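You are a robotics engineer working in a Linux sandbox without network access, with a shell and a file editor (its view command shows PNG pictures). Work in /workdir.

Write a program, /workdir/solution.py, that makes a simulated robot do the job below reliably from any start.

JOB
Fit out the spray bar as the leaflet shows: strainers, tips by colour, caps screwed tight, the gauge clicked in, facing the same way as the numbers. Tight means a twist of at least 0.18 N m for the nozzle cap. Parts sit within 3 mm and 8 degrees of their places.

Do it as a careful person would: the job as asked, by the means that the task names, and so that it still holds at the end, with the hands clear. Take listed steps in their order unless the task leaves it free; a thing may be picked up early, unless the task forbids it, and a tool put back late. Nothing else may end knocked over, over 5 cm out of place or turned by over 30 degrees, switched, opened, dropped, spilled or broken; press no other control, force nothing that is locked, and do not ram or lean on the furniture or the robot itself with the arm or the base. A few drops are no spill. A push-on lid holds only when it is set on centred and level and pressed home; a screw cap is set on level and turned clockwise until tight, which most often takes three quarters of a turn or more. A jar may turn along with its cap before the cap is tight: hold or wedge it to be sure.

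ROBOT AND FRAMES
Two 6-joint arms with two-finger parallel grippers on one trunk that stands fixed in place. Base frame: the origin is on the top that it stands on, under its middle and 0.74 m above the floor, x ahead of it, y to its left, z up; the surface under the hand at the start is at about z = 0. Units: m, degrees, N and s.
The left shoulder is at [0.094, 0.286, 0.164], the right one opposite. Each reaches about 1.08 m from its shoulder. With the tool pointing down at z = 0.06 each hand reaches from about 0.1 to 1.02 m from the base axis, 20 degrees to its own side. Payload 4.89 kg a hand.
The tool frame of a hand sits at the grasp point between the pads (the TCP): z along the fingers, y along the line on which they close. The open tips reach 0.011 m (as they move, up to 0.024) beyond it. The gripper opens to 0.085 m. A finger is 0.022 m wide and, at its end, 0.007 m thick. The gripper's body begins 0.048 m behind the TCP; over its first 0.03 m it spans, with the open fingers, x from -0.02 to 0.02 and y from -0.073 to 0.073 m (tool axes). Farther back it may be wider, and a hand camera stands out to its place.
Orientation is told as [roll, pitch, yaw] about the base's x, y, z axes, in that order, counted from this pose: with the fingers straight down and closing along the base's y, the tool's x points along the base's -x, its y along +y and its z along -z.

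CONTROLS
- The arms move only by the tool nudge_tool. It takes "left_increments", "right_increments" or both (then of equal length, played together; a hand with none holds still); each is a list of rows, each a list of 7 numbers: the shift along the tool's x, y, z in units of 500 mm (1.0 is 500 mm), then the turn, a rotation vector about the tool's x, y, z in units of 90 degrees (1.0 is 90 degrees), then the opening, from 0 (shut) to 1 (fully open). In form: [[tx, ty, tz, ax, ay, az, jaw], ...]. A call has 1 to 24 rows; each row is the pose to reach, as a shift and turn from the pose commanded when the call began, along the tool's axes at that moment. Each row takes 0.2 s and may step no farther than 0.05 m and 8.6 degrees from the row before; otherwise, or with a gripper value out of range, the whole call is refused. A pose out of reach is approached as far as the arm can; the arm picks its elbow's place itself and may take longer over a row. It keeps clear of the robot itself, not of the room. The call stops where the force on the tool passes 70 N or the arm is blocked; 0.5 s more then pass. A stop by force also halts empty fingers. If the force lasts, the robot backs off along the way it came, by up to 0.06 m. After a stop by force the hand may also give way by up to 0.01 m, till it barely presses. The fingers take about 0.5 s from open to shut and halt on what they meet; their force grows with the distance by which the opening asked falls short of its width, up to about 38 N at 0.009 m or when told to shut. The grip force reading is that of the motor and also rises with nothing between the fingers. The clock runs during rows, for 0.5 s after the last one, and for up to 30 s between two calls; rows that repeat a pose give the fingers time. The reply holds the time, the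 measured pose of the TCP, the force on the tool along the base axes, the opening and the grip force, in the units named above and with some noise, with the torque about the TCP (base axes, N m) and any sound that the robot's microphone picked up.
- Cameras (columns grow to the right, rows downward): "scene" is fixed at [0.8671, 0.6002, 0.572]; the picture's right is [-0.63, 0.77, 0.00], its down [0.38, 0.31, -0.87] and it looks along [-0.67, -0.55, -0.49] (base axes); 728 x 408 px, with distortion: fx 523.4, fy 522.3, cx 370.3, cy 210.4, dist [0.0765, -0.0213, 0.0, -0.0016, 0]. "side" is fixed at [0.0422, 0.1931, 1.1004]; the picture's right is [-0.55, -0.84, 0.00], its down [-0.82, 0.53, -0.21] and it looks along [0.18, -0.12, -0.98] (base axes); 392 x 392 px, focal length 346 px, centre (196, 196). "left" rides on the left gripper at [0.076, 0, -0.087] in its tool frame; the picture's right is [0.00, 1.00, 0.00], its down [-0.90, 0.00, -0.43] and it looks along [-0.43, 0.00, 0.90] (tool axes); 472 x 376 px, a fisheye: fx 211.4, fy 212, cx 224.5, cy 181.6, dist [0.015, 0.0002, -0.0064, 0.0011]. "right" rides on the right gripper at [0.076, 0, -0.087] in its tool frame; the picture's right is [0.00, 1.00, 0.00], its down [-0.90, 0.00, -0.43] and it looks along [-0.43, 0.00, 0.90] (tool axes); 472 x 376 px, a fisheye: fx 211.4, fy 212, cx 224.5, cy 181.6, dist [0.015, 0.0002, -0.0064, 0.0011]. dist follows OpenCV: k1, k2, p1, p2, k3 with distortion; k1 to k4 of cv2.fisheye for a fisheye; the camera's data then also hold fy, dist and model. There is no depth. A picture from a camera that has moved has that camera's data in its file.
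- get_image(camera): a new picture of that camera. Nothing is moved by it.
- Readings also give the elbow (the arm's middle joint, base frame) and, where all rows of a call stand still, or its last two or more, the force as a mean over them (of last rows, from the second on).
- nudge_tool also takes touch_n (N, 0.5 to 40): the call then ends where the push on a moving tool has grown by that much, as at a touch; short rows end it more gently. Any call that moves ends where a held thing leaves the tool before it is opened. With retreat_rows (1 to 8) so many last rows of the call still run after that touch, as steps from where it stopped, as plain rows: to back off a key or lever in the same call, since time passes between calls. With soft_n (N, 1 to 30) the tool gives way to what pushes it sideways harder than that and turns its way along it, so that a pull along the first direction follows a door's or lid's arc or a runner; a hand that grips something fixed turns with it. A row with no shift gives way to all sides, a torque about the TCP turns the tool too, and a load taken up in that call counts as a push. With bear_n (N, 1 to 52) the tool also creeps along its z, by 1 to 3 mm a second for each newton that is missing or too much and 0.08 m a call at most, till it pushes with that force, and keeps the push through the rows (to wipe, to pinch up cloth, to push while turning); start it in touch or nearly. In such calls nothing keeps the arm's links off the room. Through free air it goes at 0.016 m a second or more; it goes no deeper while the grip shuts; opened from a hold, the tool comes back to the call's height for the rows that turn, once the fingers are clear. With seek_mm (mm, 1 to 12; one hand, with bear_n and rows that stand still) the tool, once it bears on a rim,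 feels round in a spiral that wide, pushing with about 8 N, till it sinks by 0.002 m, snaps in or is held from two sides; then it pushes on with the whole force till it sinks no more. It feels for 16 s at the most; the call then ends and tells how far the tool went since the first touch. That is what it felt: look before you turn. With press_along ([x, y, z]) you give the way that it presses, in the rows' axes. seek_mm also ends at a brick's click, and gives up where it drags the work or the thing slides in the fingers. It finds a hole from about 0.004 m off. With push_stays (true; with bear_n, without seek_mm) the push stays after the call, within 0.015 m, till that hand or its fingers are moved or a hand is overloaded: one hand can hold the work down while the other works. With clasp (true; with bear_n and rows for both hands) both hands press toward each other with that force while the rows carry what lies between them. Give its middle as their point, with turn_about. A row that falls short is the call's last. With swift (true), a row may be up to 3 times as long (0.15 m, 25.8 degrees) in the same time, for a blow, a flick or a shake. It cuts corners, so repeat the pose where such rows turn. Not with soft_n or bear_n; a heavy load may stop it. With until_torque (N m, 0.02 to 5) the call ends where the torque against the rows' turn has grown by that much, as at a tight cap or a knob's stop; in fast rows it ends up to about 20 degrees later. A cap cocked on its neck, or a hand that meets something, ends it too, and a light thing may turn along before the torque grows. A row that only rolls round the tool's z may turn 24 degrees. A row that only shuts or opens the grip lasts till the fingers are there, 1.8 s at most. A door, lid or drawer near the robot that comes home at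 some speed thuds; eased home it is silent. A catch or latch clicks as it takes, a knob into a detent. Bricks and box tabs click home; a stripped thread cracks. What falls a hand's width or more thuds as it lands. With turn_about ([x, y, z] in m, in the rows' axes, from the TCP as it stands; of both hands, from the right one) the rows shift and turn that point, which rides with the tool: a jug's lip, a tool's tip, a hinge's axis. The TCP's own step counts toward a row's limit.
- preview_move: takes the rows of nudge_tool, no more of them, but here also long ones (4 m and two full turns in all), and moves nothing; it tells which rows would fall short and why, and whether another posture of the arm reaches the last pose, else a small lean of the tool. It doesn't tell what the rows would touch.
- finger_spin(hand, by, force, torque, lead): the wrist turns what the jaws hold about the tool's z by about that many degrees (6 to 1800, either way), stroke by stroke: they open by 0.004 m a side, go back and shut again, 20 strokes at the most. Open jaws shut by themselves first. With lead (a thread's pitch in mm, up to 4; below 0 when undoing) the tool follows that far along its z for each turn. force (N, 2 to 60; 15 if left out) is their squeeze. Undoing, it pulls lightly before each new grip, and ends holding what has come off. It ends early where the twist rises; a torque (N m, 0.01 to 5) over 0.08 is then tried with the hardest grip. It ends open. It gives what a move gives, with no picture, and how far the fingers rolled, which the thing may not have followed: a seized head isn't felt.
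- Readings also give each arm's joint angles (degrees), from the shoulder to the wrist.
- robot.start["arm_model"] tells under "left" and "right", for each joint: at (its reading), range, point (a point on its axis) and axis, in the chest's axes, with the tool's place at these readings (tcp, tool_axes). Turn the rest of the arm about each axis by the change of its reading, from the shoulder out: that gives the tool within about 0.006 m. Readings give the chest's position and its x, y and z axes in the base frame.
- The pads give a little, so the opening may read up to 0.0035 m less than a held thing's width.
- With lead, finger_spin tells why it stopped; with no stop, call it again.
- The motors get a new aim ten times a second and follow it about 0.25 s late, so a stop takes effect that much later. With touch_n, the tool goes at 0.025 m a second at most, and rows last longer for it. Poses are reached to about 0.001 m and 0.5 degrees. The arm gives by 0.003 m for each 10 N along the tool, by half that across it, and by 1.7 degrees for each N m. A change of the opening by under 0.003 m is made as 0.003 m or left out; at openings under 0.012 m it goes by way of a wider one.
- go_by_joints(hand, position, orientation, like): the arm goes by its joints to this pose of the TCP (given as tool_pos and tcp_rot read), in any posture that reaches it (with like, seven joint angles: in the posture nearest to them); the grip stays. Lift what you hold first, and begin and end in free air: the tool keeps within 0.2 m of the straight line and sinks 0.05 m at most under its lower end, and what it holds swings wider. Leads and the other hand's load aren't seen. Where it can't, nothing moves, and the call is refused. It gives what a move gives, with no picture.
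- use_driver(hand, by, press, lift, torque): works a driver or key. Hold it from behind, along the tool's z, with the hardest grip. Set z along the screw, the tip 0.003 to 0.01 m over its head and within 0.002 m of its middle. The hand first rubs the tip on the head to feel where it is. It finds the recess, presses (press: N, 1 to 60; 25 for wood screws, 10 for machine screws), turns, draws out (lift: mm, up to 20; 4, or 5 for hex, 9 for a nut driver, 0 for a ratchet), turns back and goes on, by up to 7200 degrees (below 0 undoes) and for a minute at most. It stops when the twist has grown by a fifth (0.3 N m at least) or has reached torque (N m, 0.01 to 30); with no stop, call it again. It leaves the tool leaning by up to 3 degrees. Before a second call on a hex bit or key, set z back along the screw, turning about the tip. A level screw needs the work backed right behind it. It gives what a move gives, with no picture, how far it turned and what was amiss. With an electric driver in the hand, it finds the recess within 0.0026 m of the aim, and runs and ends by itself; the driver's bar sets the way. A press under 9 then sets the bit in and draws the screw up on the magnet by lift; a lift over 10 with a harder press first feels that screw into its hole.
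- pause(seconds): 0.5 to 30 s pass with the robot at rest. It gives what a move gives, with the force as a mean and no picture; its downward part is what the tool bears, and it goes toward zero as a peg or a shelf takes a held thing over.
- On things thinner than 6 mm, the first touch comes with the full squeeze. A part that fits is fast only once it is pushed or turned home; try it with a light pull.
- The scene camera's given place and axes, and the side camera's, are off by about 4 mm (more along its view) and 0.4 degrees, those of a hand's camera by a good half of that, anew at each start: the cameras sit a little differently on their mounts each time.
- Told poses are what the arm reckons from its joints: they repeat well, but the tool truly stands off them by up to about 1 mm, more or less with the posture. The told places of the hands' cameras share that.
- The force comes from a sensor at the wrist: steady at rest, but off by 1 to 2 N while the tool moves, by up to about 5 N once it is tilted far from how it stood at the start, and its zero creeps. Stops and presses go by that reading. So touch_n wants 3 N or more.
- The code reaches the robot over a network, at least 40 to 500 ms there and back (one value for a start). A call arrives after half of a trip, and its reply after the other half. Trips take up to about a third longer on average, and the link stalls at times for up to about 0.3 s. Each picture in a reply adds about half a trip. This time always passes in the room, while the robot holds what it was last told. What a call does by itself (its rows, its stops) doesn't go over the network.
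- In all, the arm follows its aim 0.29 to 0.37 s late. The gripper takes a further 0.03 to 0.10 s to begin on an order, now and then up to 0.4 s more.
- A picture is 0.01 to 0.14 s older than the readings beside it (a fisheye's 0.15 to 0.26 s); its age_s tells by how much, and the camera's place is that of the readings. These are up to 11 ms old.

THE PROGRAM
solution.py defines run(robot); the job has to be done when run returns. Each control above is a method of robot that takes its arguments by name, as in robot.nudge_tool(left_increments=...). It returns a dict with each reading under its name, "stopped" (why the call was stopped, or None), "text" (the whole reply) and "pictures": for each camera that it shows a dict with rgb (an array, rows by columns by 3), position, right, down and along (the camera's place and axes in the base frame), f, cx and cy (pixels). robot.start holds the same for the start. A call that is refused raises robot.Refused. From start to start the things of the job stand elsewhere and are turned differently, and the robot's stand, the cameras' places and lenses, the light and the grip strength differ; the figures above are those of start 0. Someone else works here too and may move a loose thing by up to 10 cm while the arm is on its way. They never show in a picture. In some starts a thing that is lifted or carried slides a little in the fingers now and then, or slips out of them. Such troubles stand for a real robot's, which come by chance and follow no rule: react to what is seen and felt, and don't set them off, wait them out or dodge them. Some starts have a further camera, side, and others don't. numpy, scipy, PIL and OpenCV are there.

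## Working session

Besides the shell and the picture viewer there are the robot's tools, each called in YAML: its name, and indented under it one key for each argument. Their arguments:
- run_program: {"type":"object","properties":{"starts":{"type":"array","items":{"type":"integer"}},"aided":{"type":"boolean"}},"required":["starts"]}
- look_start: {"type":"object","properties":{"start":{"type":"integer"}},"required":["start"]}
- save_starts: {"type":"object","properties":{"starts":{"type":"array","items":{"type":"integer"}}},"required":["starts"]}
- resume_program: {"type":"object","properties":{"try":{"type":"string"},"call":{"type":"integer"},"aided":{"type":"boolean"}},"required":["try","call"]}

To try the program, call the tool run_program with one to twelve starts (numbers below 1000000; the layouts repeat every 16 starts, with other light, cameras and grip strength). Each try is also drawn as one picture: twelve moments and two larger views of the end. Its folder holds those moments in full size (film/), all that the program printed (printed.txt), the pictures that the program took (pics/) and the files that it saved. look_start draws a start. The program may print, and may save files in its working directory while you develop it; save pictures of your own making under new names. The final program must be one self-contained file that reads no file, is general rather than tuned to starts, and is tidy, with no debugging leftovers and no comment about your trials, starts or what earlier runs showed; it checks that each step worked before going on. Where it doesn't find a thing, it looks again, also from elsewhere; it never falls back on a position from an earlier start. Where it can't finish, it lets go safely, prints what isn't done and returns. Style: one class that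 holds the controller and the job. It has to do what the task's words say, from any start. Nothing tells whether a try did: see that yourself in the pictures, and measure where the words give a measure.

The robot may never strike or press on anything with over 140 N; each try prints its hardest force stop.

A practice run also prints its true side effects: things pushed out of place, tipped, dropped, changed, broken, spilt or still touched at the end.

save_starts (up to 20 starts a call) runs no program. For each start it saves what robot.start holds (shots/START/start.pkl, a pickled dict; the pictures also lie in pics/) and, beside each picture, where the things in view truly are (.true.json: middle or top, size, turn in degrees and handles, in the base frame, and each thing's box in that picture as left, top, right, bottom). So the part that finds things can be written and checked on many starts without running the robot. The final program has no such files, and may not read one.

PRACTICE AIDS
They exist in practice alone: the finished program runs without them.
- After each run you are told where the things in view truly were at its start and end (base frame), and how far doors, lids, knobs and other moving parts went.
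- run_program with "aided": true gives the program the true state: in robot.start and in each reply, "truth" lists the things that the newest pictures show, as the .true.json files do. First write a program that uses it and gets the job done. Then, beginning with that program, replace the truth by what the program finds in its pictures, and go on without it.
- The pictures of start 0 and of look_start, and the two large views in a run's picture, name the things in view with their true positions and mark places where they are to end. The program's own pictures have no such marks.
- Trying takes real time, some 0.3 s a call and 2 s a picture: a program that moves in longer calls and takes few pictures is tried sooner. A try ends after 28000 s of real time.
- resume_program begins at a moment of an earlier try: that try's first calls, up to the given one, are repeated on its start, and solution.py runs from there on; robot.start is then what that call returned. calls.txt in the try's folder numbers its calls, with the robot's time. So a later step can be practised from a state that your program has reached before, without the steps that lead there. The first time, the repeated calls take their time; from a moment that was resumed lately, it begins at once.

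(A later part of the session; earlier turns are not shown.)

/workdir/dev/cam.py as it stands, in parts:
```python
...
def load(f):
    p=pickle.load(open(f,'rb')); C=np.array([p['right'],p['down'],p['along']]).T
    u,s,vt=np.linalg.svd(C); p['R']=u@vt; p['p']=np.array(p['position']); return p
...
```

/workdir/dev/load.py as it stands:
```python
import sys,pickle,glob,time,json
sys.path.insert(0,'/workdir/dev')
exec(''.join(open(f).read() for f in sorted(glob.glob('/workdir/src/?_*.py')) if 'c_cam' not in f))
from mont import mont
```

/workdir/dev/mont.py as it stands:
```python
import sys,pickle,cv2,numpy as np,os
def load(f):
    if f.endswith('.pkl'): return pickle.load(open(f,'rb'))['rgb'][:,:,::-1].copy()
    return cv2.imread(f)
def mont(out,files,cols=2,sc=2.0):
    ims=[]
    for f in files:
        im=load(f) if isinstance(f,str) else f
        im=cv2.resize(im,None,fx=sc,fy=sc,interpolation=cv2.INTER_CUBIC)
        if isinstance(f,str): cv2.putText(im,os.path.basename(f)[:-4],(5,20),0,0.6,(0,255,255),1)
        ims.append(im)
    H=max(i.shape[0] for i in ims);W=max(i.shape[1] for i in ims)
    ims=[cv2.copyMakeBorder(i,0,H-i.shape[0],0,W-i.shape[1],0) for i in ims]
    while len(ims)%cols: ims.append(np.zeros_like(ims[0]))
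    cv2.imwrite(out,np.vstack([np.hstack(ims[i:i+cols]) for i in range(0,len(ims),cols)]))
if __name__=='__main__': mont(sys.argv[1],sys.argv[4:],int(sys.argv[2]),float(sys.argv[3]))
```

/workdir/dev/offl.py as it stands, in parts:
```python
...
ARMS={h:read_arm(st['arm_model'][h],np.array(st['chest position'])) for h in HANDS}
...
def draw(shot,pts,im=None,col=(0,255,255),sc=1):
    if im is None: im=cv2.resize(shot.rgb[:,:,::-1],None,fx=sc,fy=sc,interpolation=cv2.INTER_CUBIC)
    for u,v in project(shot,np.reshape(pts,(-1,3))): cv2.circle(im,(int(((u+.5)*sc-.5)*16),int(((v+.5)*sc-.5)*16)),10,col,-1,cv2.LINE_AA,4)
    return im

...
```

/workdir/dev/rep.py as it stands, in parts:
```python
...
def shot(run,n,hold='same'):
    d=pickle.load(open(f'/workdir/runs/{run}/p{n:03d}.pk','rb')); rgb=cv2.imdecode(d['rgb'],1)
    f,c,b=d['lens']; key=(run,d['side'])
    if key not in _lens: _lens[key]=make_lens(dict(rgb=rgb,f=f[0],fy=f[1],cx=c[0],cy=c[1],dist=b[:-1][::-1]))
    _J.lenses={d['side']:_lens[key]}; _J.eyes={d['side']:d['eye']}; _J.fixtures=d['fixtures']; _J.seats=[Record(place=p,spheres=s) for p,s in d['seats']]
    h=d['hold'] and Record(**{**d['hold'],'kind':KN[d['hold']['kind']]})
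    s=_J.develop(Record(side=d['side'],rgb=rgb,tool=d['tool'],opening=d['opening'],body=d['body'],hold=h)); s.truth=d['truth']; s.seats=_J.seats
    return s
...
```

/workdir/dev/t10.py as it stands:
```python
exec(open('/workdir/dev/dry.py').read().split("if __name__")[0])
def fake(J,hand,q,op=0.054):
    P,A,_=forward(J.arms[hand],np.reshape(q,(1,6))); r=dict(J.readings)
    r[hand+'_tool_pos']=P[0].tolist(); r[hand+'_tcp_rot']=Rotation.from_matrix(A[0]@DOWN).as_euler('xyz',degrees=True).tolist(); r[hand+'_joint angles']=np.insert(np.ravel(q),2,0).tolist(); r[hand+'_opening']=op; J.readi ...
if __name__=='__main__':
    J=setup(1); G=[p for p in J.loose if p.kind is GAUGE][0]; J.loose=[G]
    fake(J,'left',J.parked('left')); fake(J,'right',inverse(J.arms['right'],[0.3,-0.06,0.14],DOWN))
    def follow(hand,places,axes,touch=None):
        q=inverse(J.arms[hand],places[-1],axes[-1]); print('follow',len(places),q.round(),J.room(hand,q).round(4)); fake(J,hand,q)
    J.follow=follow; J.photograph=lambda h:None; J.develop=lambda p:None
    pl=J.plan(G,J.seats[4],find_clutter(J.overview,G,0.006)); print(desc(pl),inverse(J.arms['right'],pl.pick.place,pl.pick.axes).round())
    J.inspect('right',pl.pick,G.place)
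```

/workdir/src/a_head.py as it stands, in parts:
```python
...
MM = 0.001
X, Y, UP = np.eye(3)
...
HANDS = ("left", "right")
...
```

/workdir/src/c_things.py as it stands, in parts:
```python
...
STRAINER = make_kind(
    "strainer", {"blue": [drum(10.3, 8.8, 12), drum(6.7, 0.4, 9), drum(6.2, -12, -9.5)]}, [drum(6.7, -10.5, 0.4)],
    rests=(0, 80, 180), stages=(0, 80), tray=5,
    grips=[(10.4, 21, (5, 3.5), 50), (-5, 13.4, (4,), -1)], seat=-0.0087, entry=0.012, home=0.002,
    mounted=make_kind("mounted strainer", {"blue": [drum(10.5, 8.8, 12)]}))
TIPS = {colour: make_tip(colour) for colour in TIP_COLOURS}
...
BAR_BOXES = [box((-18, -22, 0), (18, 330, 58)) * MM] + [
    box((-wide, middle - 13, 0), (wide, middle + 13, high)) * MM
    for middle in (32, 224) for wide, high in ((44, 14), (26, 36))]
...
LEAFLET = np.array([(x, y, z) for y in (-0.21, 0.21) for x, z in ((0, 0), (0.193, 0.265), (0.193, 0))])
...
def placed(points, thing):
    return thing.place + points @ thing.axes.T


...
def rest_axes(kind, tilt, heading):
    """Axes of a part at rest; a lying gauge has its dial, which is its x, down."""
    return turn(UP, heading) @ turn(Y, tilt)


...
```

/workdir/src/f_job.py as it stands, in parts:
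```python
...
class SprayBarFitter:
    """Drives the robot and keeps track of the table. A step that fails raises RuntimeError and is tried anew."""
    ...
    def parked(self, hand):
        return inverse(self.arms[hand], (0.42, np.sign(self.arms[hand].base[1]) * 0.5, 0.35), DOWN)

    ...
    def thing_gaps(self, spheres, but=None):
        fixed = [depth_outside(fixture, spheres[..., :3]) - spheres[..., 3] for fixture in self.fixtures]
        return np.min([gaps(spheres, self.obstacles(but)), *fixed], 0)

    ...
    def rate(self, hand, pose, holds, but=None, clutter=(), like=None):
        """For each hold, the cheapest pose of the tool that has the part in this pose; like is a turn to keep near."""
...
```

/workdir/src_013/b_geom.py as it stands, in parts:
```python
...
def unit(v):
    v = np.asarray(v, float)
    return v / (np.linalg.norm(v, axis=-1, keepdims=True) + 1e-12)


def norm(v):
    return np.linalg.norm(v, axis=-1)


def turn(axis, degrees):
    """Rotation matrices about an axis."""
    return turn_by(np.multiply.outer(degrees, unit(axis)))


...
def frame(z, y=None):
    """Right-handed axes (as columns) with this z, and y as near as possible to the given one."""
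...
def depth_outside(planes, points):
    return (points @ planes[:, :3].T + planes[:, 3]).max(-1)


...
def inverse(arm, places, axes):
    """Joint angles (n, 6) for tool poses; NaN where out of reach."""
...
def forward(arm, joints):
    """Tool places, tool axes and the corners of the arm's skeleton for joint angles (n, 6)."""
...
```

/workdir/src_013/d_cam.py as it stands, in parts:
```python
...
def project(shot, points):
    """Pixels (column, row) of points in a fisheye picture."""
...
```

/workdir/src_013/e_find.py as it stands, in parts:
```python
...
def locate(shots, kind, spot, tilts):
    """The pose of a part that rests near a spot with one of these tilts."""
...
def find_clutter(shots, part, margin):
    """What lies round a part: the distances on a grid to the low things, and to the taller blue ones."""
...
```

```bash
cd /workdir && grep -n -A28 "== green tip 3 try 0" runs/014_start34/log.txt | cut -c1-210 | head -22;  grep -A14 "== green tip 3 try 4" runs/014_start34/log.txt | cut -c1-250; echo;  grep -A22 "== green tip 3 try 0" runs/014_start39/log.txt | cut -c1-210
```

```text
106:  450 c192 == green tip 3 try 0 real 560
107-  450 c192 !! SETBACK no grip reaches the green tip
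108-  450 c192 == green tip 3 try 1 real 560
109-  450 c192 !! SETBACK no grip reaches the green tip
110-  450 c192 == green tip 3 try 2 real 560
111-  450 c192 !! SETBACK no grip reaches the green tip
112-  450 c192 == green tip 3 try 3 real 560
113-  450 c192 !! SETBACK no grip reaches the green tip
114-  450 c192 == green tip 3 try 4 real 561
115-  494 c215 stock p62 eyes ['(-0.6 0.5 1.1)', '(1.2 0.3 -2.5)'] socket (249.4 -223.2 74.5) gau[433, -273]0.96 cap[170, -371]0.97 cap[238, -349]0.96 cap[477, -417]0.96 cap[362, -262]0.95 gre[273, 93]0.72 red[
116-  494 c215   plan right c6.3(4.2 0.3 1.8) lean-20 w13 tilt 20>20 
117-  521 c221   inspect p63-64 [[-19, 40, -61], [-18, -40, -60]]
118-  521 c221   locate green tip (275.2 95.0 12.0) t0 h0 m0.98 TRUE-est (-0.2 0.0 -0.0) t0 y-76
119-  521 c221   plan right c4.3(3.2 0.1 1.0) lean-10 w13 tilt 10>10 
120-  525 c223     > stopped in row 9 (right hand): TOUCH on   F [0.8, -0.2, 0.8] op 0.0278
121-  527 c223   closed op 27.8 off (0.8 0.0 23.5)
122-  527 c223 !! SETBACK the fingers met something on their way to the green tip
123-  530 c224 == green tip 3 try 5 real 659
124-  530 c224   plan left c5.8(4.7 0.1 1.0) lean-10 w13 tilt 10>10 
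125-  548 c231   inspect p65-66 [[-17, -40, -61], [-16, 40, -60]]
126-  548 c231   locate green tip (274.8 95.1 12.1) t0 h0 m0.98 TRUE-est (0.2 -0.1 -0.1) t0 y-76
127-  548 c231   plan left c6.1(5.0 0.1 1.0) lean-10 w13 tilt 10>10 
  450 c192 == green tip 3 try 4 real 561
  494 c215 stock p62 eyes ['(-0.6 0.5 1.1)', '(1.2 0.3 -2.5)'] socket (249.4 -223.2 74.5) gau[433, -273]0.96 cap[170, -371]0.97 cap[238, -349]0.96 cap[477, -417]0.96 cap[362, -262]0.95 gre[273, 93]0.72 red[380, 148]0.90
  494 c215   plan right c6.3(4.2 0.3 1.8) lean-20 w13 tilt 20>20 
  521 c221   inspect p63-64 [[-19, 40, -61], [-18, -40, -60]]
  521 c221   locate green tip (275.2 95.0 12.0) t0 h0 m0.98 TRUE-est (-0.2 0.0 -0.0) t0 y-76
  521 c221   plan right c4.3(3.2 0.1 1.0) lean-10 w13 tilt 10>10 
  525 c223     > stopped in row 9 (right hand): TOUCH on   F [0.8, -0.2, 0.8] op 0.0278
  527 c223   closed op 27.8 off (0.8 0.0 23.5)
  527 c223 !! SETBACK the fingers met something on their way to the green tip
  530 c224 == green tip 3 try 5 real 659
  530 c224   plan left c5.8(4.7 0.1 1.0) lean-10 w13 tilt 10>10 
  548 c231   inspect p65-66 [[-17, -40, -61], [-16, 40, -60]]
  548 c231   locate green tip (274.8 95.1 12.1) t0 h0 m0.98 TRUE-est (0.2 -0.1 -0.1) t0 y-76
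  548 c231   plan left c6.1(5.0 0.1 1.0) lean-10 w13 tilt 10>10 
  551 c233     > stopped in row 4 (left hand): TOUCH on t  F [-0.4, 0.8, 0.4] op 0.0266

  430 c204 == green tip 3 try 0 real 522
  430 c204   plan left c0.1(0.1 0.1 0.0) lean10 w13 tilt 10>10 
  436 c208   inspect p57-58 [[-13, 40, -60], [-13, -40, -60]]
  436 c208   locate green tip (318.9 106.1 9.0) t108 h-177 m0.96 TRUE-est (1.1 -0.1 0.0) t108 y-91
  436 c208   plan right c9.1(3.7 2.4 1.0) lean100 w21 tilt 8>59 STAGE (185.0 -180.0 11.4) t41
  448 c213   inspect p59-60 [[-20, -40, -85], [-17, 40, -59]]
  448 c213   locate green tip (319.5 106.5 9.1) t108 h-177 m0.96 TRUE-est (0.5 -0.5 -0.1) t108 y-91
  448 c213   plan right c6.8(3.4 2.4 1.0) lean100 w21 tilt 8>59 STAGE (185.0 -180.0 11.4) t41
  451 c215     > stopped in row 16 (right hand): TOUCH on  F [0.5, -0.1, 1.9] op 0.0352
  455 c215   closed op 35.2 off (0.0 0.3 4.4)
  455 c215 !! SETBACK the fingers met something on their way to the green tip
  457 c216 == green tip 3 try 1 real 549
  457 c216   plan right c7.6(4.1 3.2 0.3) lean-90 w21 tilt 18>49 STAGE (185.0 -180.0 11.4) t41
  467 c221   inspect p61-62 [[-11, -40, -60], [-5, 40, -82]]
  467 c221   locate green tip (319.4 106.9 9.0) t108 h-177 m0.97 TRUE-est (0.6 -0.9 -0.0) t108 y-91
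  467 c221   plan right c7.5(4.0 3.2 0.3) lean-90 w21 tilt 18>49 STAGE (185.0 -180.0 11.4) t41
  470 c223     > stopped in row 16 (right hand): TOUCH on  F [0.2, -0.5, 1.6] op 0.0352
  474 c223   closed op 35.2 off (-0.3 0.5 8.5)
  474 c223 !! SETBACK the fingers met something on their way to the green tip
  476 c224 == green tip 3 try 2 real 565
  476 c224   plan right c8.1(4.7 2.4 1.0) lean100 w21 tilt 8>59 STAGE (185.0 -180.0 11.4) t41
  486 c229   inspect p63-64 [[-16, 40, -60], [-20, -39, -85]]
  486 c229   locate green tip (319.4 106.5 9.1) t108 h-177 m0.96 TRUE-est (0.6 -0.5 -0.1) t108 y-91
```

```bash
cd /workdir && grep -H "leant\|thud\|crack" runs/01[2-4]*/log.txt | grep -v "left the tool" | cut -c6-170 | head -40; python3 - <<'E'
exec(open('dev/load.py').read())
import re
for run in sorted(glob.glob('runs/01[34]*')):
    T=None
    for n in (1,2,3,4):
        for t in pickle.load(open(f'{run}/p{n:03d}.pk','rb'))['truth']:
            if t['name']=='leaflet': T=t
    F=pickle.load(open(f'{run}/p006.pk','rb'))['fixtures'][0]
    if not T: continue
    ax=turn(UP,T['yaw']+90); pts=np.array(T['centre'])*[1,1,0]+(LEAFLET-X*0.0965)@ax.T
    print(run[9:],(depth_outside(F,pts)*1e3).round())
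E
```

```text
013_start23/log.txt:  576 c296     > stopped in row 11 (left hand): the arm was blocked (forearm on something outside);  the left forearm leant on something, up to 7
014_start32/log.txt:  377 c188     >  heard: thud F [-0.4, -0.7, -1.1] op 0.0216
014_start32/log.txt:  566 c277     >  heard: thud F [-0.4, 1.8, 1.1] op 0.0418
014_start35/log.txt:  917 c374     >  heard: thud F [-0.8, -0.3, 0.3] op 0.0413
014_start36/log.txt: 1647 c598     >  heard: thud F [0.8, -0.7, 0.8] op 0.0412
014_start36/log.txt: 2224 c732     >  the right wrist leant on something, up to 13 N F [1.3, 0.2, 1.0] op 0.0389
014_start38/log.txt:  714 c303     >  heard: thud F [-0.1, -0.9, -0.1] op 0.0221
014_start42/log.txt:  602 c234     >  heard: thud F [-1.1, 0.0, 0.1] op 0.0421
014_start44/log.txt:   52 c22     >  heard: thud F [-0.2, -0.6, -0.8] op 0.0283
014_start47/log.txt:  279 c135     > stopped in row 8 (left hand): the arm was blocked (forearm on something outside);  the left forearm leant on something, up to 10
start17 [0. 2. 0. 0. 5. 0.]
start18 [0. 3. 0. 0. 4. 0.]
start19 [0. 6. 0. 0. 7. 0.]
start20 [0. 4. 0. 0. 3. 0.]
start22 [0. 4. 0. 0. 4. 0.]
start23 [0. 3. 0. 0. 4. 0.]
start25 [0. 0. 0. 0. 4. 0.]
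start27 [0. 7. 0. 0. 2. 0.]
start28 [0. 4. 0. 0. 6. 0.]
start29 [0. 7. 0. 0. 3. 0.]
start30 [0. 3. 0. 0. 5. 0.]
start31 [0. 4. 0. 0. 4. 0.]
start32 [ 0.  4.  0.  3. 10.  0.]
start34 [0. 7. 0. 0. 2. 0.]
start35 [0. 3. 0. 0. 2. 0.]
start36 [0. 4. 0. 0. 4. 0.]
start37 [0. 3. 0. 0. 3. 0.]
start38 [0. 1. 0. 0. 1. 0.]
start39 [0. 8. 0. 0. 7. 0.]
start40 [0. 2. 0. 0. 4. 0.]
start42 [0. 1. 0. 0. 6. 0.]
start43 [0. 5. 0. 0. 3. 0.]
start44 [0. 6. 0. 0. 3. 0.]
start47 [0. 4. 0. 0. 4. 0.]
```

```bash
cd /workdir && grep -B7 -A3 "leant" runs/013_start23/log.txt runs/014_start47/log.txt -h | cut -c1-330; sed -n 133,137p runs/014_start47/calls.txt; ls runs/014_start47/film runs/013_start23/film; cat runs/014_start47/printed.txt | head
```

```text
  542 c279   plan left c5.5(1.4 3.2 1.0) lean100 w21 tilt 8>59 STAGE (185.0 -170.0 11.4) t41
  552 c284   inspect p83-84 [[-16, 40, -60], [-16, -40, -60]]
  552 c284   locate red tip (184.9 24.7 9.0) t108 h90 m0.96 TRUE-est (0.1 0.3 -0.0) t108 y168
  552 c284   plan left c5.5(1.4 3.2 1.0) lean100 w21 tilt 8>59 STAGE (185.0 -170.0 11.4) t41
  560 c287   closed op 20.4 off (-0.2 -0.0 0.8)
  572 c293   inspect p85-86 [[-7, -20, -85], [15, 60, -68]]
  572 c293   held d (0.3 -0.1 0.2) turn [ 0.  -0.4  0. ] m0.96 tilt 41.4 TRUE-old(tool) (0.5 0.2 -0.1) t42 y28
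  576 c296     > stopped in row 11 (left hand): the arm was blocked (forearm on something outside);  the left forearm leant on something, up to 79 N|hardest press of base, trunk or arm so far: 78 N|stops so far: 1 F [-2.1, 3.5, -2.2] op 0.0204
  579 c296   lowered short 24.9 F [-2.1, 3.5, -2.2]
  579 c297     >  hardest press of base, trunk or arm so far: 78 N|stops so far: 1 F [-1.8, 3.5, -1.8] op 0.034
  581 c298     >  hardest press of base, trunk or arm so far: 78 N|stops so far: 1 F [-2.3, 3.4, -1.9] op 0.034
--
  247 c121 == strainer 4 try 0 real 343
  247 c121   plan left c1.3(1.0 0.3 0.0) lean-20 w21 tilt 20>20 
  259 c127   inspect p35-36 [[-18, -40, -60], [-19, 40, -60]]
  259 c127   locate strainer (212.0 197.3 8.5) t80 h91 m0.80 TRUE-est (0.0 0.7 3.5) t180 y87
  259 c127   locate strainer (211.8 198.0 12.0) t180 h-180 m0.97 TRUE-est (0.2 0.0 0.0) t180 y87
  259 c127   plan left c8.8(3.1 4.7 1.0) lean140 w13 tilt 40>60 STAGE (180.0 -90.0 8.6) t80
  269 c130   closed op 13.3 off (0.2 0.4 0.4)
  279 c135     > stopped in row 8 (left hand): the arm was blocked (forearm on something outside);  the left forearm leant on something, up to 101 N|hardest press of base, trunk or arm so far: 99 N|stops so far: 1 F [3.7, 0.8, -0.4] op 0.0133
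  282 c135   lowered short 17.4 F [3.7, 0.8, -0.4]
  282 c136     >  hardest press of base, trunk or arm so far: 99 N|stops so far: 1 F [3.6, 0.8, -0.5] op 0.0274
  283 c137     >  hardest press of base, trunk or arm so far: 99 N|stops so far: 1 F [2.8, 1.4, -1.6] op 0.0274
133 277.3 s nudge_tool
134 278.6 s nudge_tool
135 281.6 s nudge_tool
136 282.9 s nudge_tool
137 284.8 s nudge_tool
runs/013_start23/film:
00_0s.png
01_50s.png
02_88s.png
03_129s.png
04_184s.png
05_264s.png
06_371s.png
07_515s.png
08_727s.png
09_850s.png
10_1006s.png
11_1170s.png

runs/014_start47/film:
00_0s.png
01_46s.png
02_99s.png
03_140s.png
04_202s.png
05_285s.png
06_447s.png
07_618s.png
08_835s.png
09_1057s.png
10_1250s.png
11_1439s.png
~~~~~~^^^^^^^^^^^^^^^^^^^^
  File "solution.py", line 1293, in attempt
    self.insert(plan.hand, plan.goal, plan.put.axes)
    ~~~~~~~~~~~^^^^^^^^^^^^^^^^^^^^^^^^^^^^^^^^^^^^^
  File "solution.py", line 1424, in insert
    try: super().insert(hand, goal, like)
         ~~~~~~~~~~~~~~^^^^^^^^^^^^^^^^^^
  File "solution.py", line 1194, in insert
    put, rise, slack = self.aim(hand, goal, like), kind.entry - kind.seat, kind.home - kind.seat
                                                                           ^^^^^^^^^
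```

```bash
cd /workdir && python3 -c "
import cv2,numpy as np
a=cv2.imread('runs/014_start47/film/05_285s.png'); print(a.shape); cv2.imwrite('v/a.png',cv2.resize(a,None,fx=1.5,fy=1.5,interpolation=cv2.INTER_CUBIC))"; cat dev/selfc.py | head -40
```

```text
(400, 640, 3)
import sys,pickle,re,collections
from kin import *
np.set_printoptions(precision=3,suppress=True,linewidth=200)
d=pickle.load(open('../shots/9/start.pkl','rb')); arm=read_arm(d['arm_model']['left'],np.array(d['chest position']))
o=pickle.load(open('../runs/005_start9/oracle.pkl','rb'))
def tipz(w): return -0.0325+np.sqrt(0.0572**2-(w/2-0.005)**2)
def hand(w):
    t=tipz(w); h=w/2
    fin=[(.007,h+.004,t-.004,.004),(-.007,h+.004,t-.004,.004),(.004,h+.007,t-.013,.007),(-.004,h+.007,t-.013,.007),(0,h+.006,t-.028,.011),(0,h+.013,t-.048,.016),(0,.037+.55*h,t-.074,.019),(0,.056,t-.102,.02)]
    S=fin+[(x,-y,z,r) for x,y,z,r in fin]+[(0,0,-.072,.026),(0,0,-.1,.04),(0,0,-.13,.04),(0,0,-.165,.041),(0,0,-.2,.041),(0,0,-.25,.043),(.081,0,-.103,.027),(-.043,0,-.098,.023),(-.043,0,-.125,.023)]
    return np.array(S)
def line(a,b,n): return a[:,None]+(b-a)[:,None]*np.linspace(0,1,n)[None,:,None]
def parts(Q):
    P,R,J=forward(arm,Q); H=hand(.038)
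    mov=np.concatenate([P[:,None]+np.einsum('nij,kj->nki',R,H[:,:3]),line(J[:,4],J[:,5],4),line(J[:,5],J[:,6],3)[:,1:]],1); mr=np.r_[H[:,3],[.042]*6]
    fix=np.concatenate([line(J[:,0]-[0,0,.15],J[:,0]+[0,0,.02],7),line(J[:,0],J[:,1]*1.2-.2*J[:,0],6)[:,1:],line(J[:,1],J[:,2],15)[:,1:10]],1); fr=np.r_[.075,.068,[.06]*5,[.06]*5,[.05]*9]
    return np.linalg.norm(mov[:,:,None]-fix[:,None],axis=3)-mr[:,None]-fr,P
rows=[]
for Q,t in o[:600]:
    D,P=parts(Q); m=D.reshape(len(Q),-1).min(1); am=[np.unravel_index(x.argmin(),x.shape) for x in D]
    if 'every' in t: k=m.argmin(); rows.append((1,m[k],am[k],P[k]))
    elif 'body' in t:
        k=int(re.search(r'\(row (\d+)',t)[1])-1; rows.append((0,m[k],am[k],P[k])); rows.append((1,m[k-1],am[k-1],P[k-1]))
g=collections.defaultdict(lambda:([],[]))
for ok,m,(i,j),p in rows:
    a='fing' if i<12 and i%8<5 or i==12 else 'link' if i<16 else 'body' if i<19 else 'wr3' if i<22 else 'cam' if i==22 else 'box' if i<25 else 'wr12'
    b='foot' if j<2 else 'col' if j<7 else 'sh' if j<12 else 'up'
    g[a,b][ok].append(m*1e3)
for k,(bad,ok) in sorted(g.items()): print(k,len(bad),len(ok),'bad max',np.sort(bad)[::-1][:6].round(0),'ok min',np.sort(ok)[:6].round(0))
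for Q,t in o:
    if 'joint' in t:
        k=int(re.search(r'\(row (\d+)',t)[1])-1; print(Q[k].round(0),t[t.find('(row'):][:40],end=' | ')
        if np.random.rand()<.1: break
print()
for Q,t in o[600:]:
    if 'body' in t or 'other' in t:
        k=int(re.search(r'\(row (\d+)',t)[1])-1; D,P=parts(Q); print(P[k],D[k].min().round(3),t[t.find('(row'):][:50])
```

View /workdir/v/a.png

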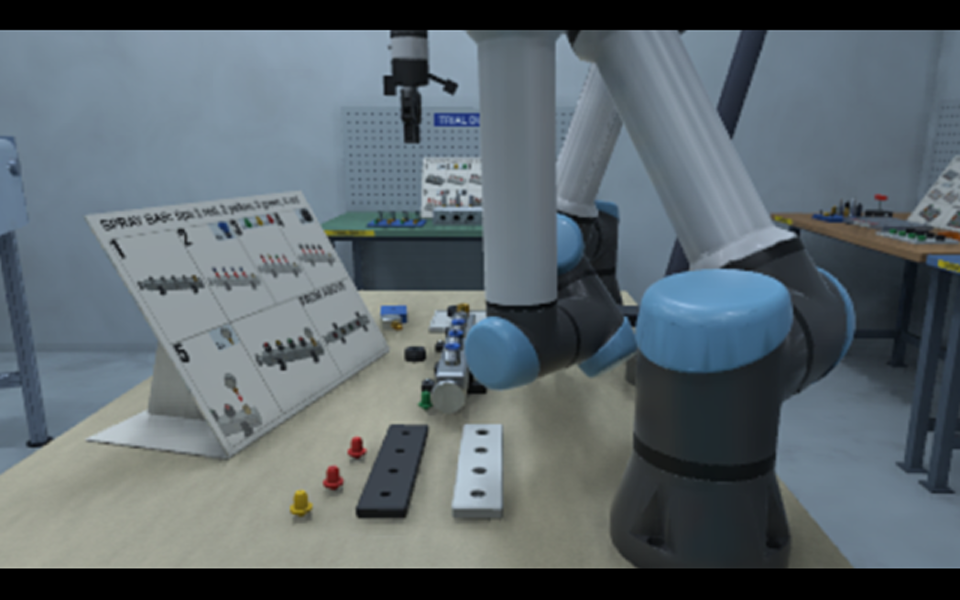

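```bash
cd /workdir && cat > dev/t23.py <<'E'
exec(open('/workdir/dev/rep.py').read())
exec("def fake"+open('/workdir/dev/t10.py').read().split("def fake")[1].split("if __name__")[0])
def job(run,n):
    d=pickle.load(open(f'/workdir/runs/{run}/p{n:03d}.pk','rb')); J=SprayBarFitter(Record(start=st)); J.floor=0.035
    J.fixtures=d['fixtures']; J.seats=[Record(place=p,spheres=s) for p,s in d['seats']]
    for h in HANDS: fake(J,h,J.parked(h))
    return J
def show(J,hand,place,axes):
    q=inverse(J.arms[hand],place,axes); _,_,sk=forward(J.arms[hand],q); hub,bend,wrist=sk[0,4:]
    S=np.array([[*(a+unit(a-b)*e),0.04] for a,b in ((hub,bend),(bend,wrist),(wrist,place)) for e in (0,0.02,0.03)])
    print(q.round(),hub.round(3),(J.thing_gaps(S)*1e3).round().reshape(3,3).tolist())
if __name__=='__main__':
  print(vars(ARMS['left']))
  for run,n,kind,lean,spot,tilt,dz in (('014_start47',36,STRAINER,140,(180,-90,8.6),80,17.4),('013_start23',86,TIPS['red'],100,(185,-170,11.4),41,24.9)):
    J=job(run,n); H=[h for h in J.holds[kind.name] if h.lean==lean and h.cost==1 and h.width==(0.0134 if kind is STRAINER else 0.021)]
    for hd in (90,270,180,0):
        for p in J.rate('left',Record(kind=kind,place=np.array(spot)*MM,axes=rest_axes(kind,tilt,hd)),H):
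            print(run,hd,round(p.cost,1),end=' '); show(J,'left',p.place+UP*dz*MM,p.axes)
E
OMP_NUM_THREADS=1 python3 dev/t23.py
```

```text
{'base': array([0.06  , 0.4201, 0.1639]), 'side': np.float64(-1.0), 'limits': array([[-166.,  166.],
       [ -91.,  108.],
       [  20.,  157.],
       [ -62.,  269.],
       [  20.,  160.],
       [-171.,  171.]]), 'shoulder': np.float64(0.13795623999999998), 'offset': np.float64(0.13397657), 'upper': np.float64(0.42506752458809377), 'fore': np.float64(0.39203774685548437), 'link': np.float64(0.09994508065316952), 'tool': np.float64(0.24203002088842396)}
014_start47 270 4.7 [[ 41.  44. 149. 241.  49. 150.]] [0.218 0.283 0.087] [[86.0, 101.0, 109.0], [87.0, 98.0, 103.0], [64.0, 74.0, 79.0]]
013_start23 270 3.2 [[ 51.  41. 136. 229.  57. 157.]] [0.25  0.187 0.095] [[89.0, 102.0, 109.0], [97.0, 105.0, 108.0], [76.0, 87.0, 92.0]]
```

```bash
cd /workdir && cat > dev/t24.py <<'E'
exec(open('/workdir/dev/rep.py').read())
def overlay(run,n,at,half=70,sc=3,boxes=True):
    s=shot(run,n); im=cv2.resize(s.rgb[:,:,::-1],None,fx=sc,fy=sc,interpolation=cv2.INTER_CUBIC)
    if boxes:
        y=unit((s.seats[0].place-s.seats[4].place)*[1,1,0]); bar=Record(place=s.seats[4].place*[1,1,0],axes=frame(UP,y))
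        for b in BAR_BOXES:
            for i in range(8):
                for k in (1,2,4):
                    if not i&k: draw(s,placed(np.linspace(b[i],b[i|k],int(norm(b[i]-b[i|k])/0.003)+2),bar),im,sc=sc)
    c=(project(s,np.array(at)*MM)*sc).astype(int); h=half*sc
    im=cv2.copyMakeBorder(im,h,h,h,h,0); return im[c[1]:c[1]+2*h,c[0]:c[0]+2*h]
if __name__=='__main__':
  P=[overlay('014_start34',n,(260,90,20)) for n in (63,64,65,66,67,68)]
  cv2.imwrite('v/a.png',np.vstack([np.hstack(P[:3]),np.hstack(P[3:])]))
E
OMP_NUM_THREADS=1 python3 dev/t24.py; grep -A60 "== green tip 3 try 5" runs/014_start34/log.txt | grep -E "closed|plan" | cut -c1-120
```

```text
  530 c224   plan left c5.8(4.7 0.1 1.0) lean-10 w13 tilt 10>10 
  548 c231   plan left c6.1(5.0 0.1 1.0) lean-10 w13 tilt 10>10 
  552 c233   closed op 26.6 off (-0.1 0.0 39.0)
  555 c234   plan right c6.4(5.4 0.1 1.0) lean10 w13 tilt 10>10 
  570 c240   plan right c6.8(5.7 0.1 1.0) lean10 w13 tilt 10>10 
  576 c242   closed op 27.8 off (0.2 0.5 39.0)
  578 c243   plan right c7.8(6.8 0.1 1.0) lean-10 w13 tilt 10>10 
  589 c248   plan right c6.9(5.8 0.1 1.0) lean-10 w13 tilt 10>10 
  595 c250   closed op 27.4 off (1.1 0.3 21.3)
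  639 c273   plan left c9.4(7.4 0.3 1.8) lean20 w13 tilt 20>20 
  657 c277   plan left c8.2(7.1 0.1 1.0) lean10 w13 tilt 10>10 
  663 c279   closed op 27.4 off (1.6 0.1 22.0)
  666 c280   plan right c9.1(8.0 0.1 1.0) lean-10 w13 tilt 10>10 
  680 c286   plan right c8.5(7.4 0.1 1.0) lean-10 w13 tilt 10>10 
  686 c288   closed op 26.6 off (0.3 0.2 24.1)
  688 c289   plan right c9.0(7.9 0.1 1.0) lean10 w13 tilt 10>10 
  699 c294   plan right c9.8(8.8 0.1 1.0) lean10 w13 tilt 10>10 
  705 c296   closed op 26.6 off (0.1 0.5 39.1)
  707 c297   plan right c10.9(9.8 0.1 1.0) lean-10 w13 tilt 10>10 
  717 c302   plan right c10.1(9.1 0.1 1.0) lean-10 w13 tilt 10>10 
  724 c304   closed op 26.6 off (1.4 0.3 20.9)
```

View /workdir/v/a.png

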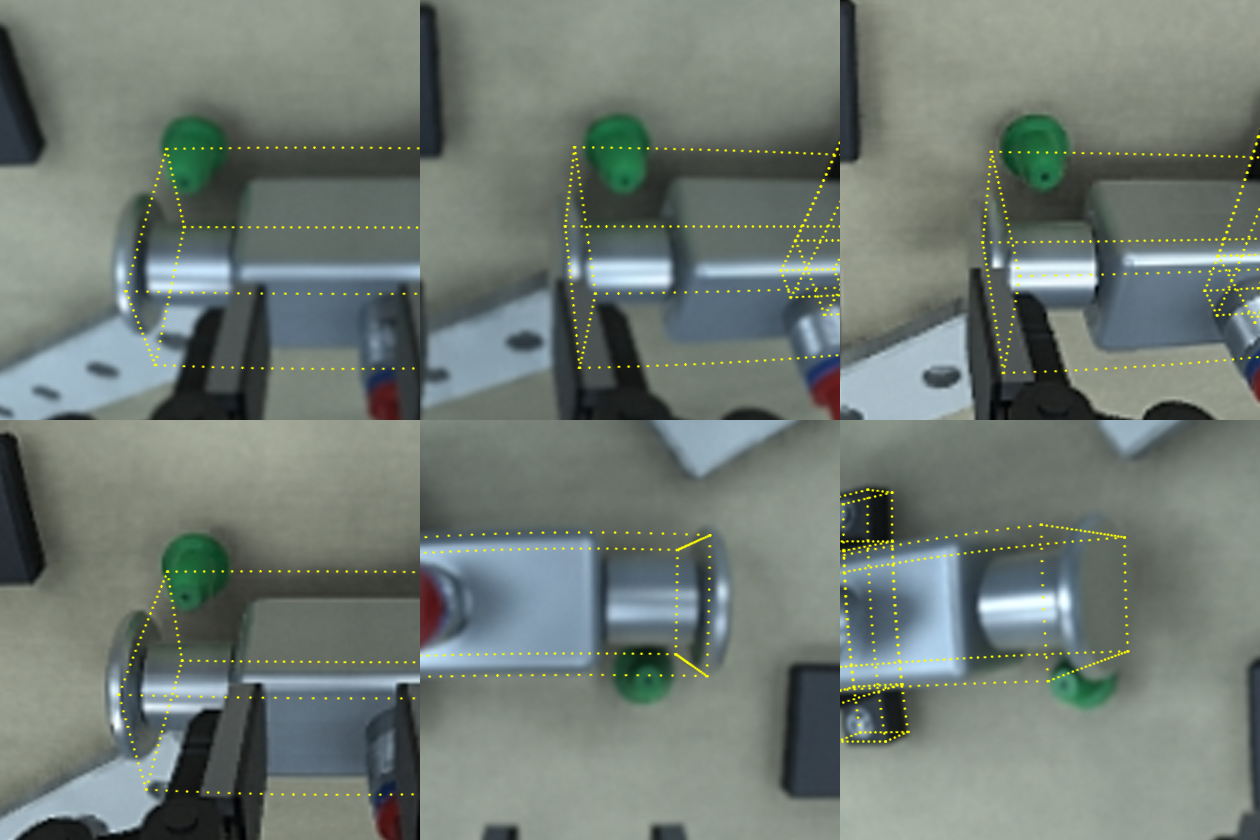

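```bash
cd /workdir && cat > dev/t25.py <<'E'
exec(open('/workdir/dev/t24.py').read().split("if __name__")[0])
run='014_start39'
P=[overlay(run,n,(320,106,10),half=65,boxes=False) for n in (57,58,59,60)]
ss=[shot(run,59),shot(run,60)]; part=locate(ss,TIPS['green'],np.array([0.319,0.106,0.01]),(108,))
for g,d in find_clutter(ss,part,0.002):
    im=cv2.cvtColor(np.clip(d/0.02*255,0,255).astype(np.uint8),cv2.COLOR_GRAY2BGR); im[d<0]=(0,0,255)
    for p in placed(part.kind.points,part): i,j=((p-g[0,0])[:2]/0.002).round().astype(int); im[i,j]=(0,200,0)
    P.append(cv2.resize(im[::-1,::-1],(390,390),interpolation=cv2.INTER_NEAREST))
cv2.imwrite('v/a.png',np.vstack([np.hstack(P[:3]),np.hstack(P[3:])]))
E
OMP_NUM_THREADS=1 python3 dev/t25.py; grep -A100 "== green tip 3 try 0" runs/014_start39/log.txt | grep -E "closed|plan" | cut -c1-120 | sed -n '2~3p;3~3p' | head -16
```

```text
  436 c208   plan right c9.1(3.7 2.4 1.0) lean100 w21 tilt 8>59 STAGE (185.0 -180.0 11.4) t41
  448 c213   plan right c6.8(3.4 2.4 1.0) lean100 w21 tilt 8>59 STAGE (185.0 -180.0 11.4) t41
  457 c216   plan right c7.6(4.1 3.2 0.3) lean-90 w21 tilt 18>49 STAGE (185.0 -180.0 11.4) t41
  467 c221   plan right c7.5(4.0 3.2 0.3) lean-90 w21 tilt 18>49 STAGE (185.0 -180.0 11.4) t41
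  476 c224   plan right c8.1(4.7 2.4 1.0) lean100 w21 tilt 8>59 STAGE (185.0 -180.0 11.4) t41
  486 c229   plan right c8.3(4.9 2.4 1.0) lean100 w21 tilt 8>59 STAGE (185.0 -180.0 11.4) t41
  495 c232   plan right c9.1(5.6 3.2 0.3) lean-90 w21 tilt 18>49 STAGE (185.0 -180.0 11.4) t41
  505 c237   plan right c9.0(5.5 3.2 0.3) lean-90 w21 tilt 18>49 STAGE (185.0 -180.0 11.4) t41
  551 c262   plan left c0.1(0.1 0.1 0.0) lean10 w13 tilt 10>10 
  569 c266   plan right c12.1(6.7 2.4 1.0) lean100 w21 tilt 8>59 STAGE (185.0 -180.0 11.4) t41
  588 c273   closed op 35.2 off (0.2 0.7 4.0)
  590 c274   plan right c10.4(6.9 3.2 0.3) lean-90 w21 tilt 18>49 STAGE (185.0 -180.0 11.4) t41
  607 c281   closed op 35.2 off (-0.1 0.6 8.1)
  609 c282   plan right c11.1(8.3 2.5 0.3) lean90 w21 tilt 18>49 STAGE (185.0 -180.0 11.4) t41
  625 c289   closed op 35.2 off (0.2 0.2 8.0)
  627 c290   plan right c12.1(8.6 3.2 0.3) lean-90 w21 tilt 18>49 STAGE (185.0 -180.0 11.4) t41
```

View /workdir/v/a.png

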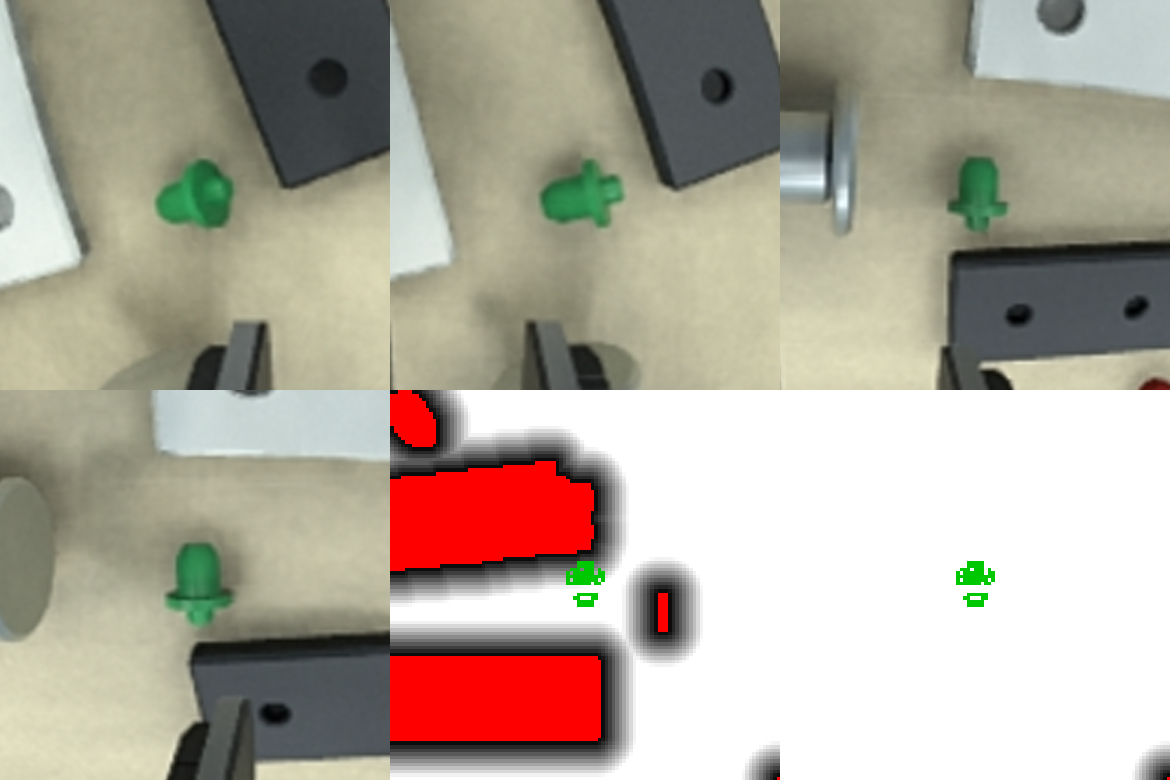

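```bash
cd /workdir && for s in 32 36 38 39 43 44; do echo == $s; grep -B4 -A5 "fingers missed" runs/014_start$s/log.txt | grep -E "locate|closed|missed" | cut -c1-110; done
```

```text
== 32
  152 c82   locate strainer (185.0 381.6 12.0) t0 h0 m0.96 TRUE-est (0.0 -0.6 0.0) t0 y-31
  160 c85   closed op 0.0 off (0.1 0.3 0.6)
  160 c85 !! SETBACK the fingers missed the strainer
  172 c92   locate strainer (228.3 442.0 12.0) t0 h0 m0.95 TRUE-est (-0.3 -0.0 -0.0) t0 y-31
 1178 c398   locate cap (471.4 598.7 9.6) t0 h0 m0.81 TRUE-est (0.6 1.3 3.4) t90 y91
 1178 c398   locate cap (471.1 598.7 9.6) t0 h0 m0.81 TRUE-est (0.9 1.3 3.4) t90 y91
 1186 c401   closed op 18.7 off (-0.5 0.2 0.3)
 1186 c401 !! SETBACK the fingers missed the cap
 1199 c408   locate cap (474.7 599.0 16.3) t90 h-18 m0.84 TRUE-est (-1.7 2.0 -2.3) t97 y79
 1199 c408   locate cap (474.8 599.0 16.3) t90 h-18 m0.84 TRUE-est (-1.8 2.0 -2.3) t97 y79
== 36
  644 c251   locate red tip (196.3 196.6 8.9) t108 h74 m0.94 TRUE-est (-1.3 -1.6 2.1) t40 y-88
  654 c254   closed op 12.8 off (0.3 -0.0 -0.1)
  654 c254 !! SETBACK the fingers missed the red tip
  691 c271   locate red tip (201.1 209.1 11.6) t113 h121 m0.94 TRUE-est (-1.1 -2.1 -0.6) t41 y-89
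  701 c274   closed op 13.3 off (0.2 -0.2 -0.0)
  701 c274 !! SETBACK the fingers missed the red tip
== 38
  400 c172   locate yellow tip (490.3 317.8 17.9) t0 h0 m0.92 TRUE-est (2.7 1.2 -6.9) t40 y165
  409 c175   closed op 0.0 off (1.7 0.4 3.4)
  409 c175 !! SETBACK the fingers missed the yellow tip
  421 c181   locate yellow tip (493.2 310.1 11.4) t41 h32 m0.97 TRUE-est (-0.2 0.9 -0.4) t41 y169
  514 c216   locate yellow tip (167.3 -105.4 11.5) t41 h53 m0.90 TRUE-est (-1.3 -1.6 -0.5) t40 y-139
  522 c219   closed op 0.0 off (-0.1 0.5 0.2)
  522 c219 !! SETBACK the fingers missed the yellow tip
== 39
  356 c170   locate yellow tip (192.0 334.3 11.3) t41 h-10 m0.94 TRUE-est (-1.0 0.7 -0.3) t40 y110
  364 c173   closed op 0.0 off (0.9 0.0 0.4)
  364 c173 !! SETBACK the fingers missed the yellow tip
  382 c181   locate yellow tip (159.6 331.9 11.4) t41 h-145 m0.96 TRUE-est (0.4 -0.9 -0.4) t40 y159
== 43
  201 c109   locate red tip (410.3 232.1 12.0) t0 h0 m0.91 TRUE-est (-0.3 -0.1 -3.0) t108 y91
  209 c112   closed op 3.1 off (1.6 -1.7 4.0)
  209 c112 !! SETBACK the fingers missed the red tip
  220 c119   locate red tip (404.4 238.2 11.4) t41 h-55 m0.93 TRUE-est (-1.4 2.8 -2.4) t108 y151
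  228 c122   closed op 3.1 off (0.7 -0.4 2.0)
  228 c122 !! SETBACK the fingers missed the red tip
  242 c129   locate red tip (492.3 267.0 12.0) t0 h0 m0.97 TRUE-est (-0.3 0.0 -0.0) t0 y-34
== 44
  234 c111   locate strainer (412.6 161.3 8.6) t80 h-53 m0.96 TRUE-est (0.4 -0.3 0.4) t79 y54
  242 c114   closed op 0.0 off (1.3 0.6 5.0)
  242 c114 !! SETBACK the fingers missed the strainer
  251 c120   locate strainer (367.1 149.8 8.6) t80 h-131 m0.94 TRUE-est (-1.1 -0.8 0.4) t79 y-46
  415 c197   locate yellow tip (496.8 106.6 12.0) t0 h0 m0.91 TRUE-est (1.2 -0.6 -3.0) t109 y165
  423 c200   closed op 17.7 off (0.3 0.3 0.8)
  423 c200 !! SETBACK the fingers missed the yellow tip
  435 c207   locate yellow tip (497.9 107.2 9.0) t108 h-19 m0.96 TRUE-est (0.1 -0.2 0.0) t108 y-167
```

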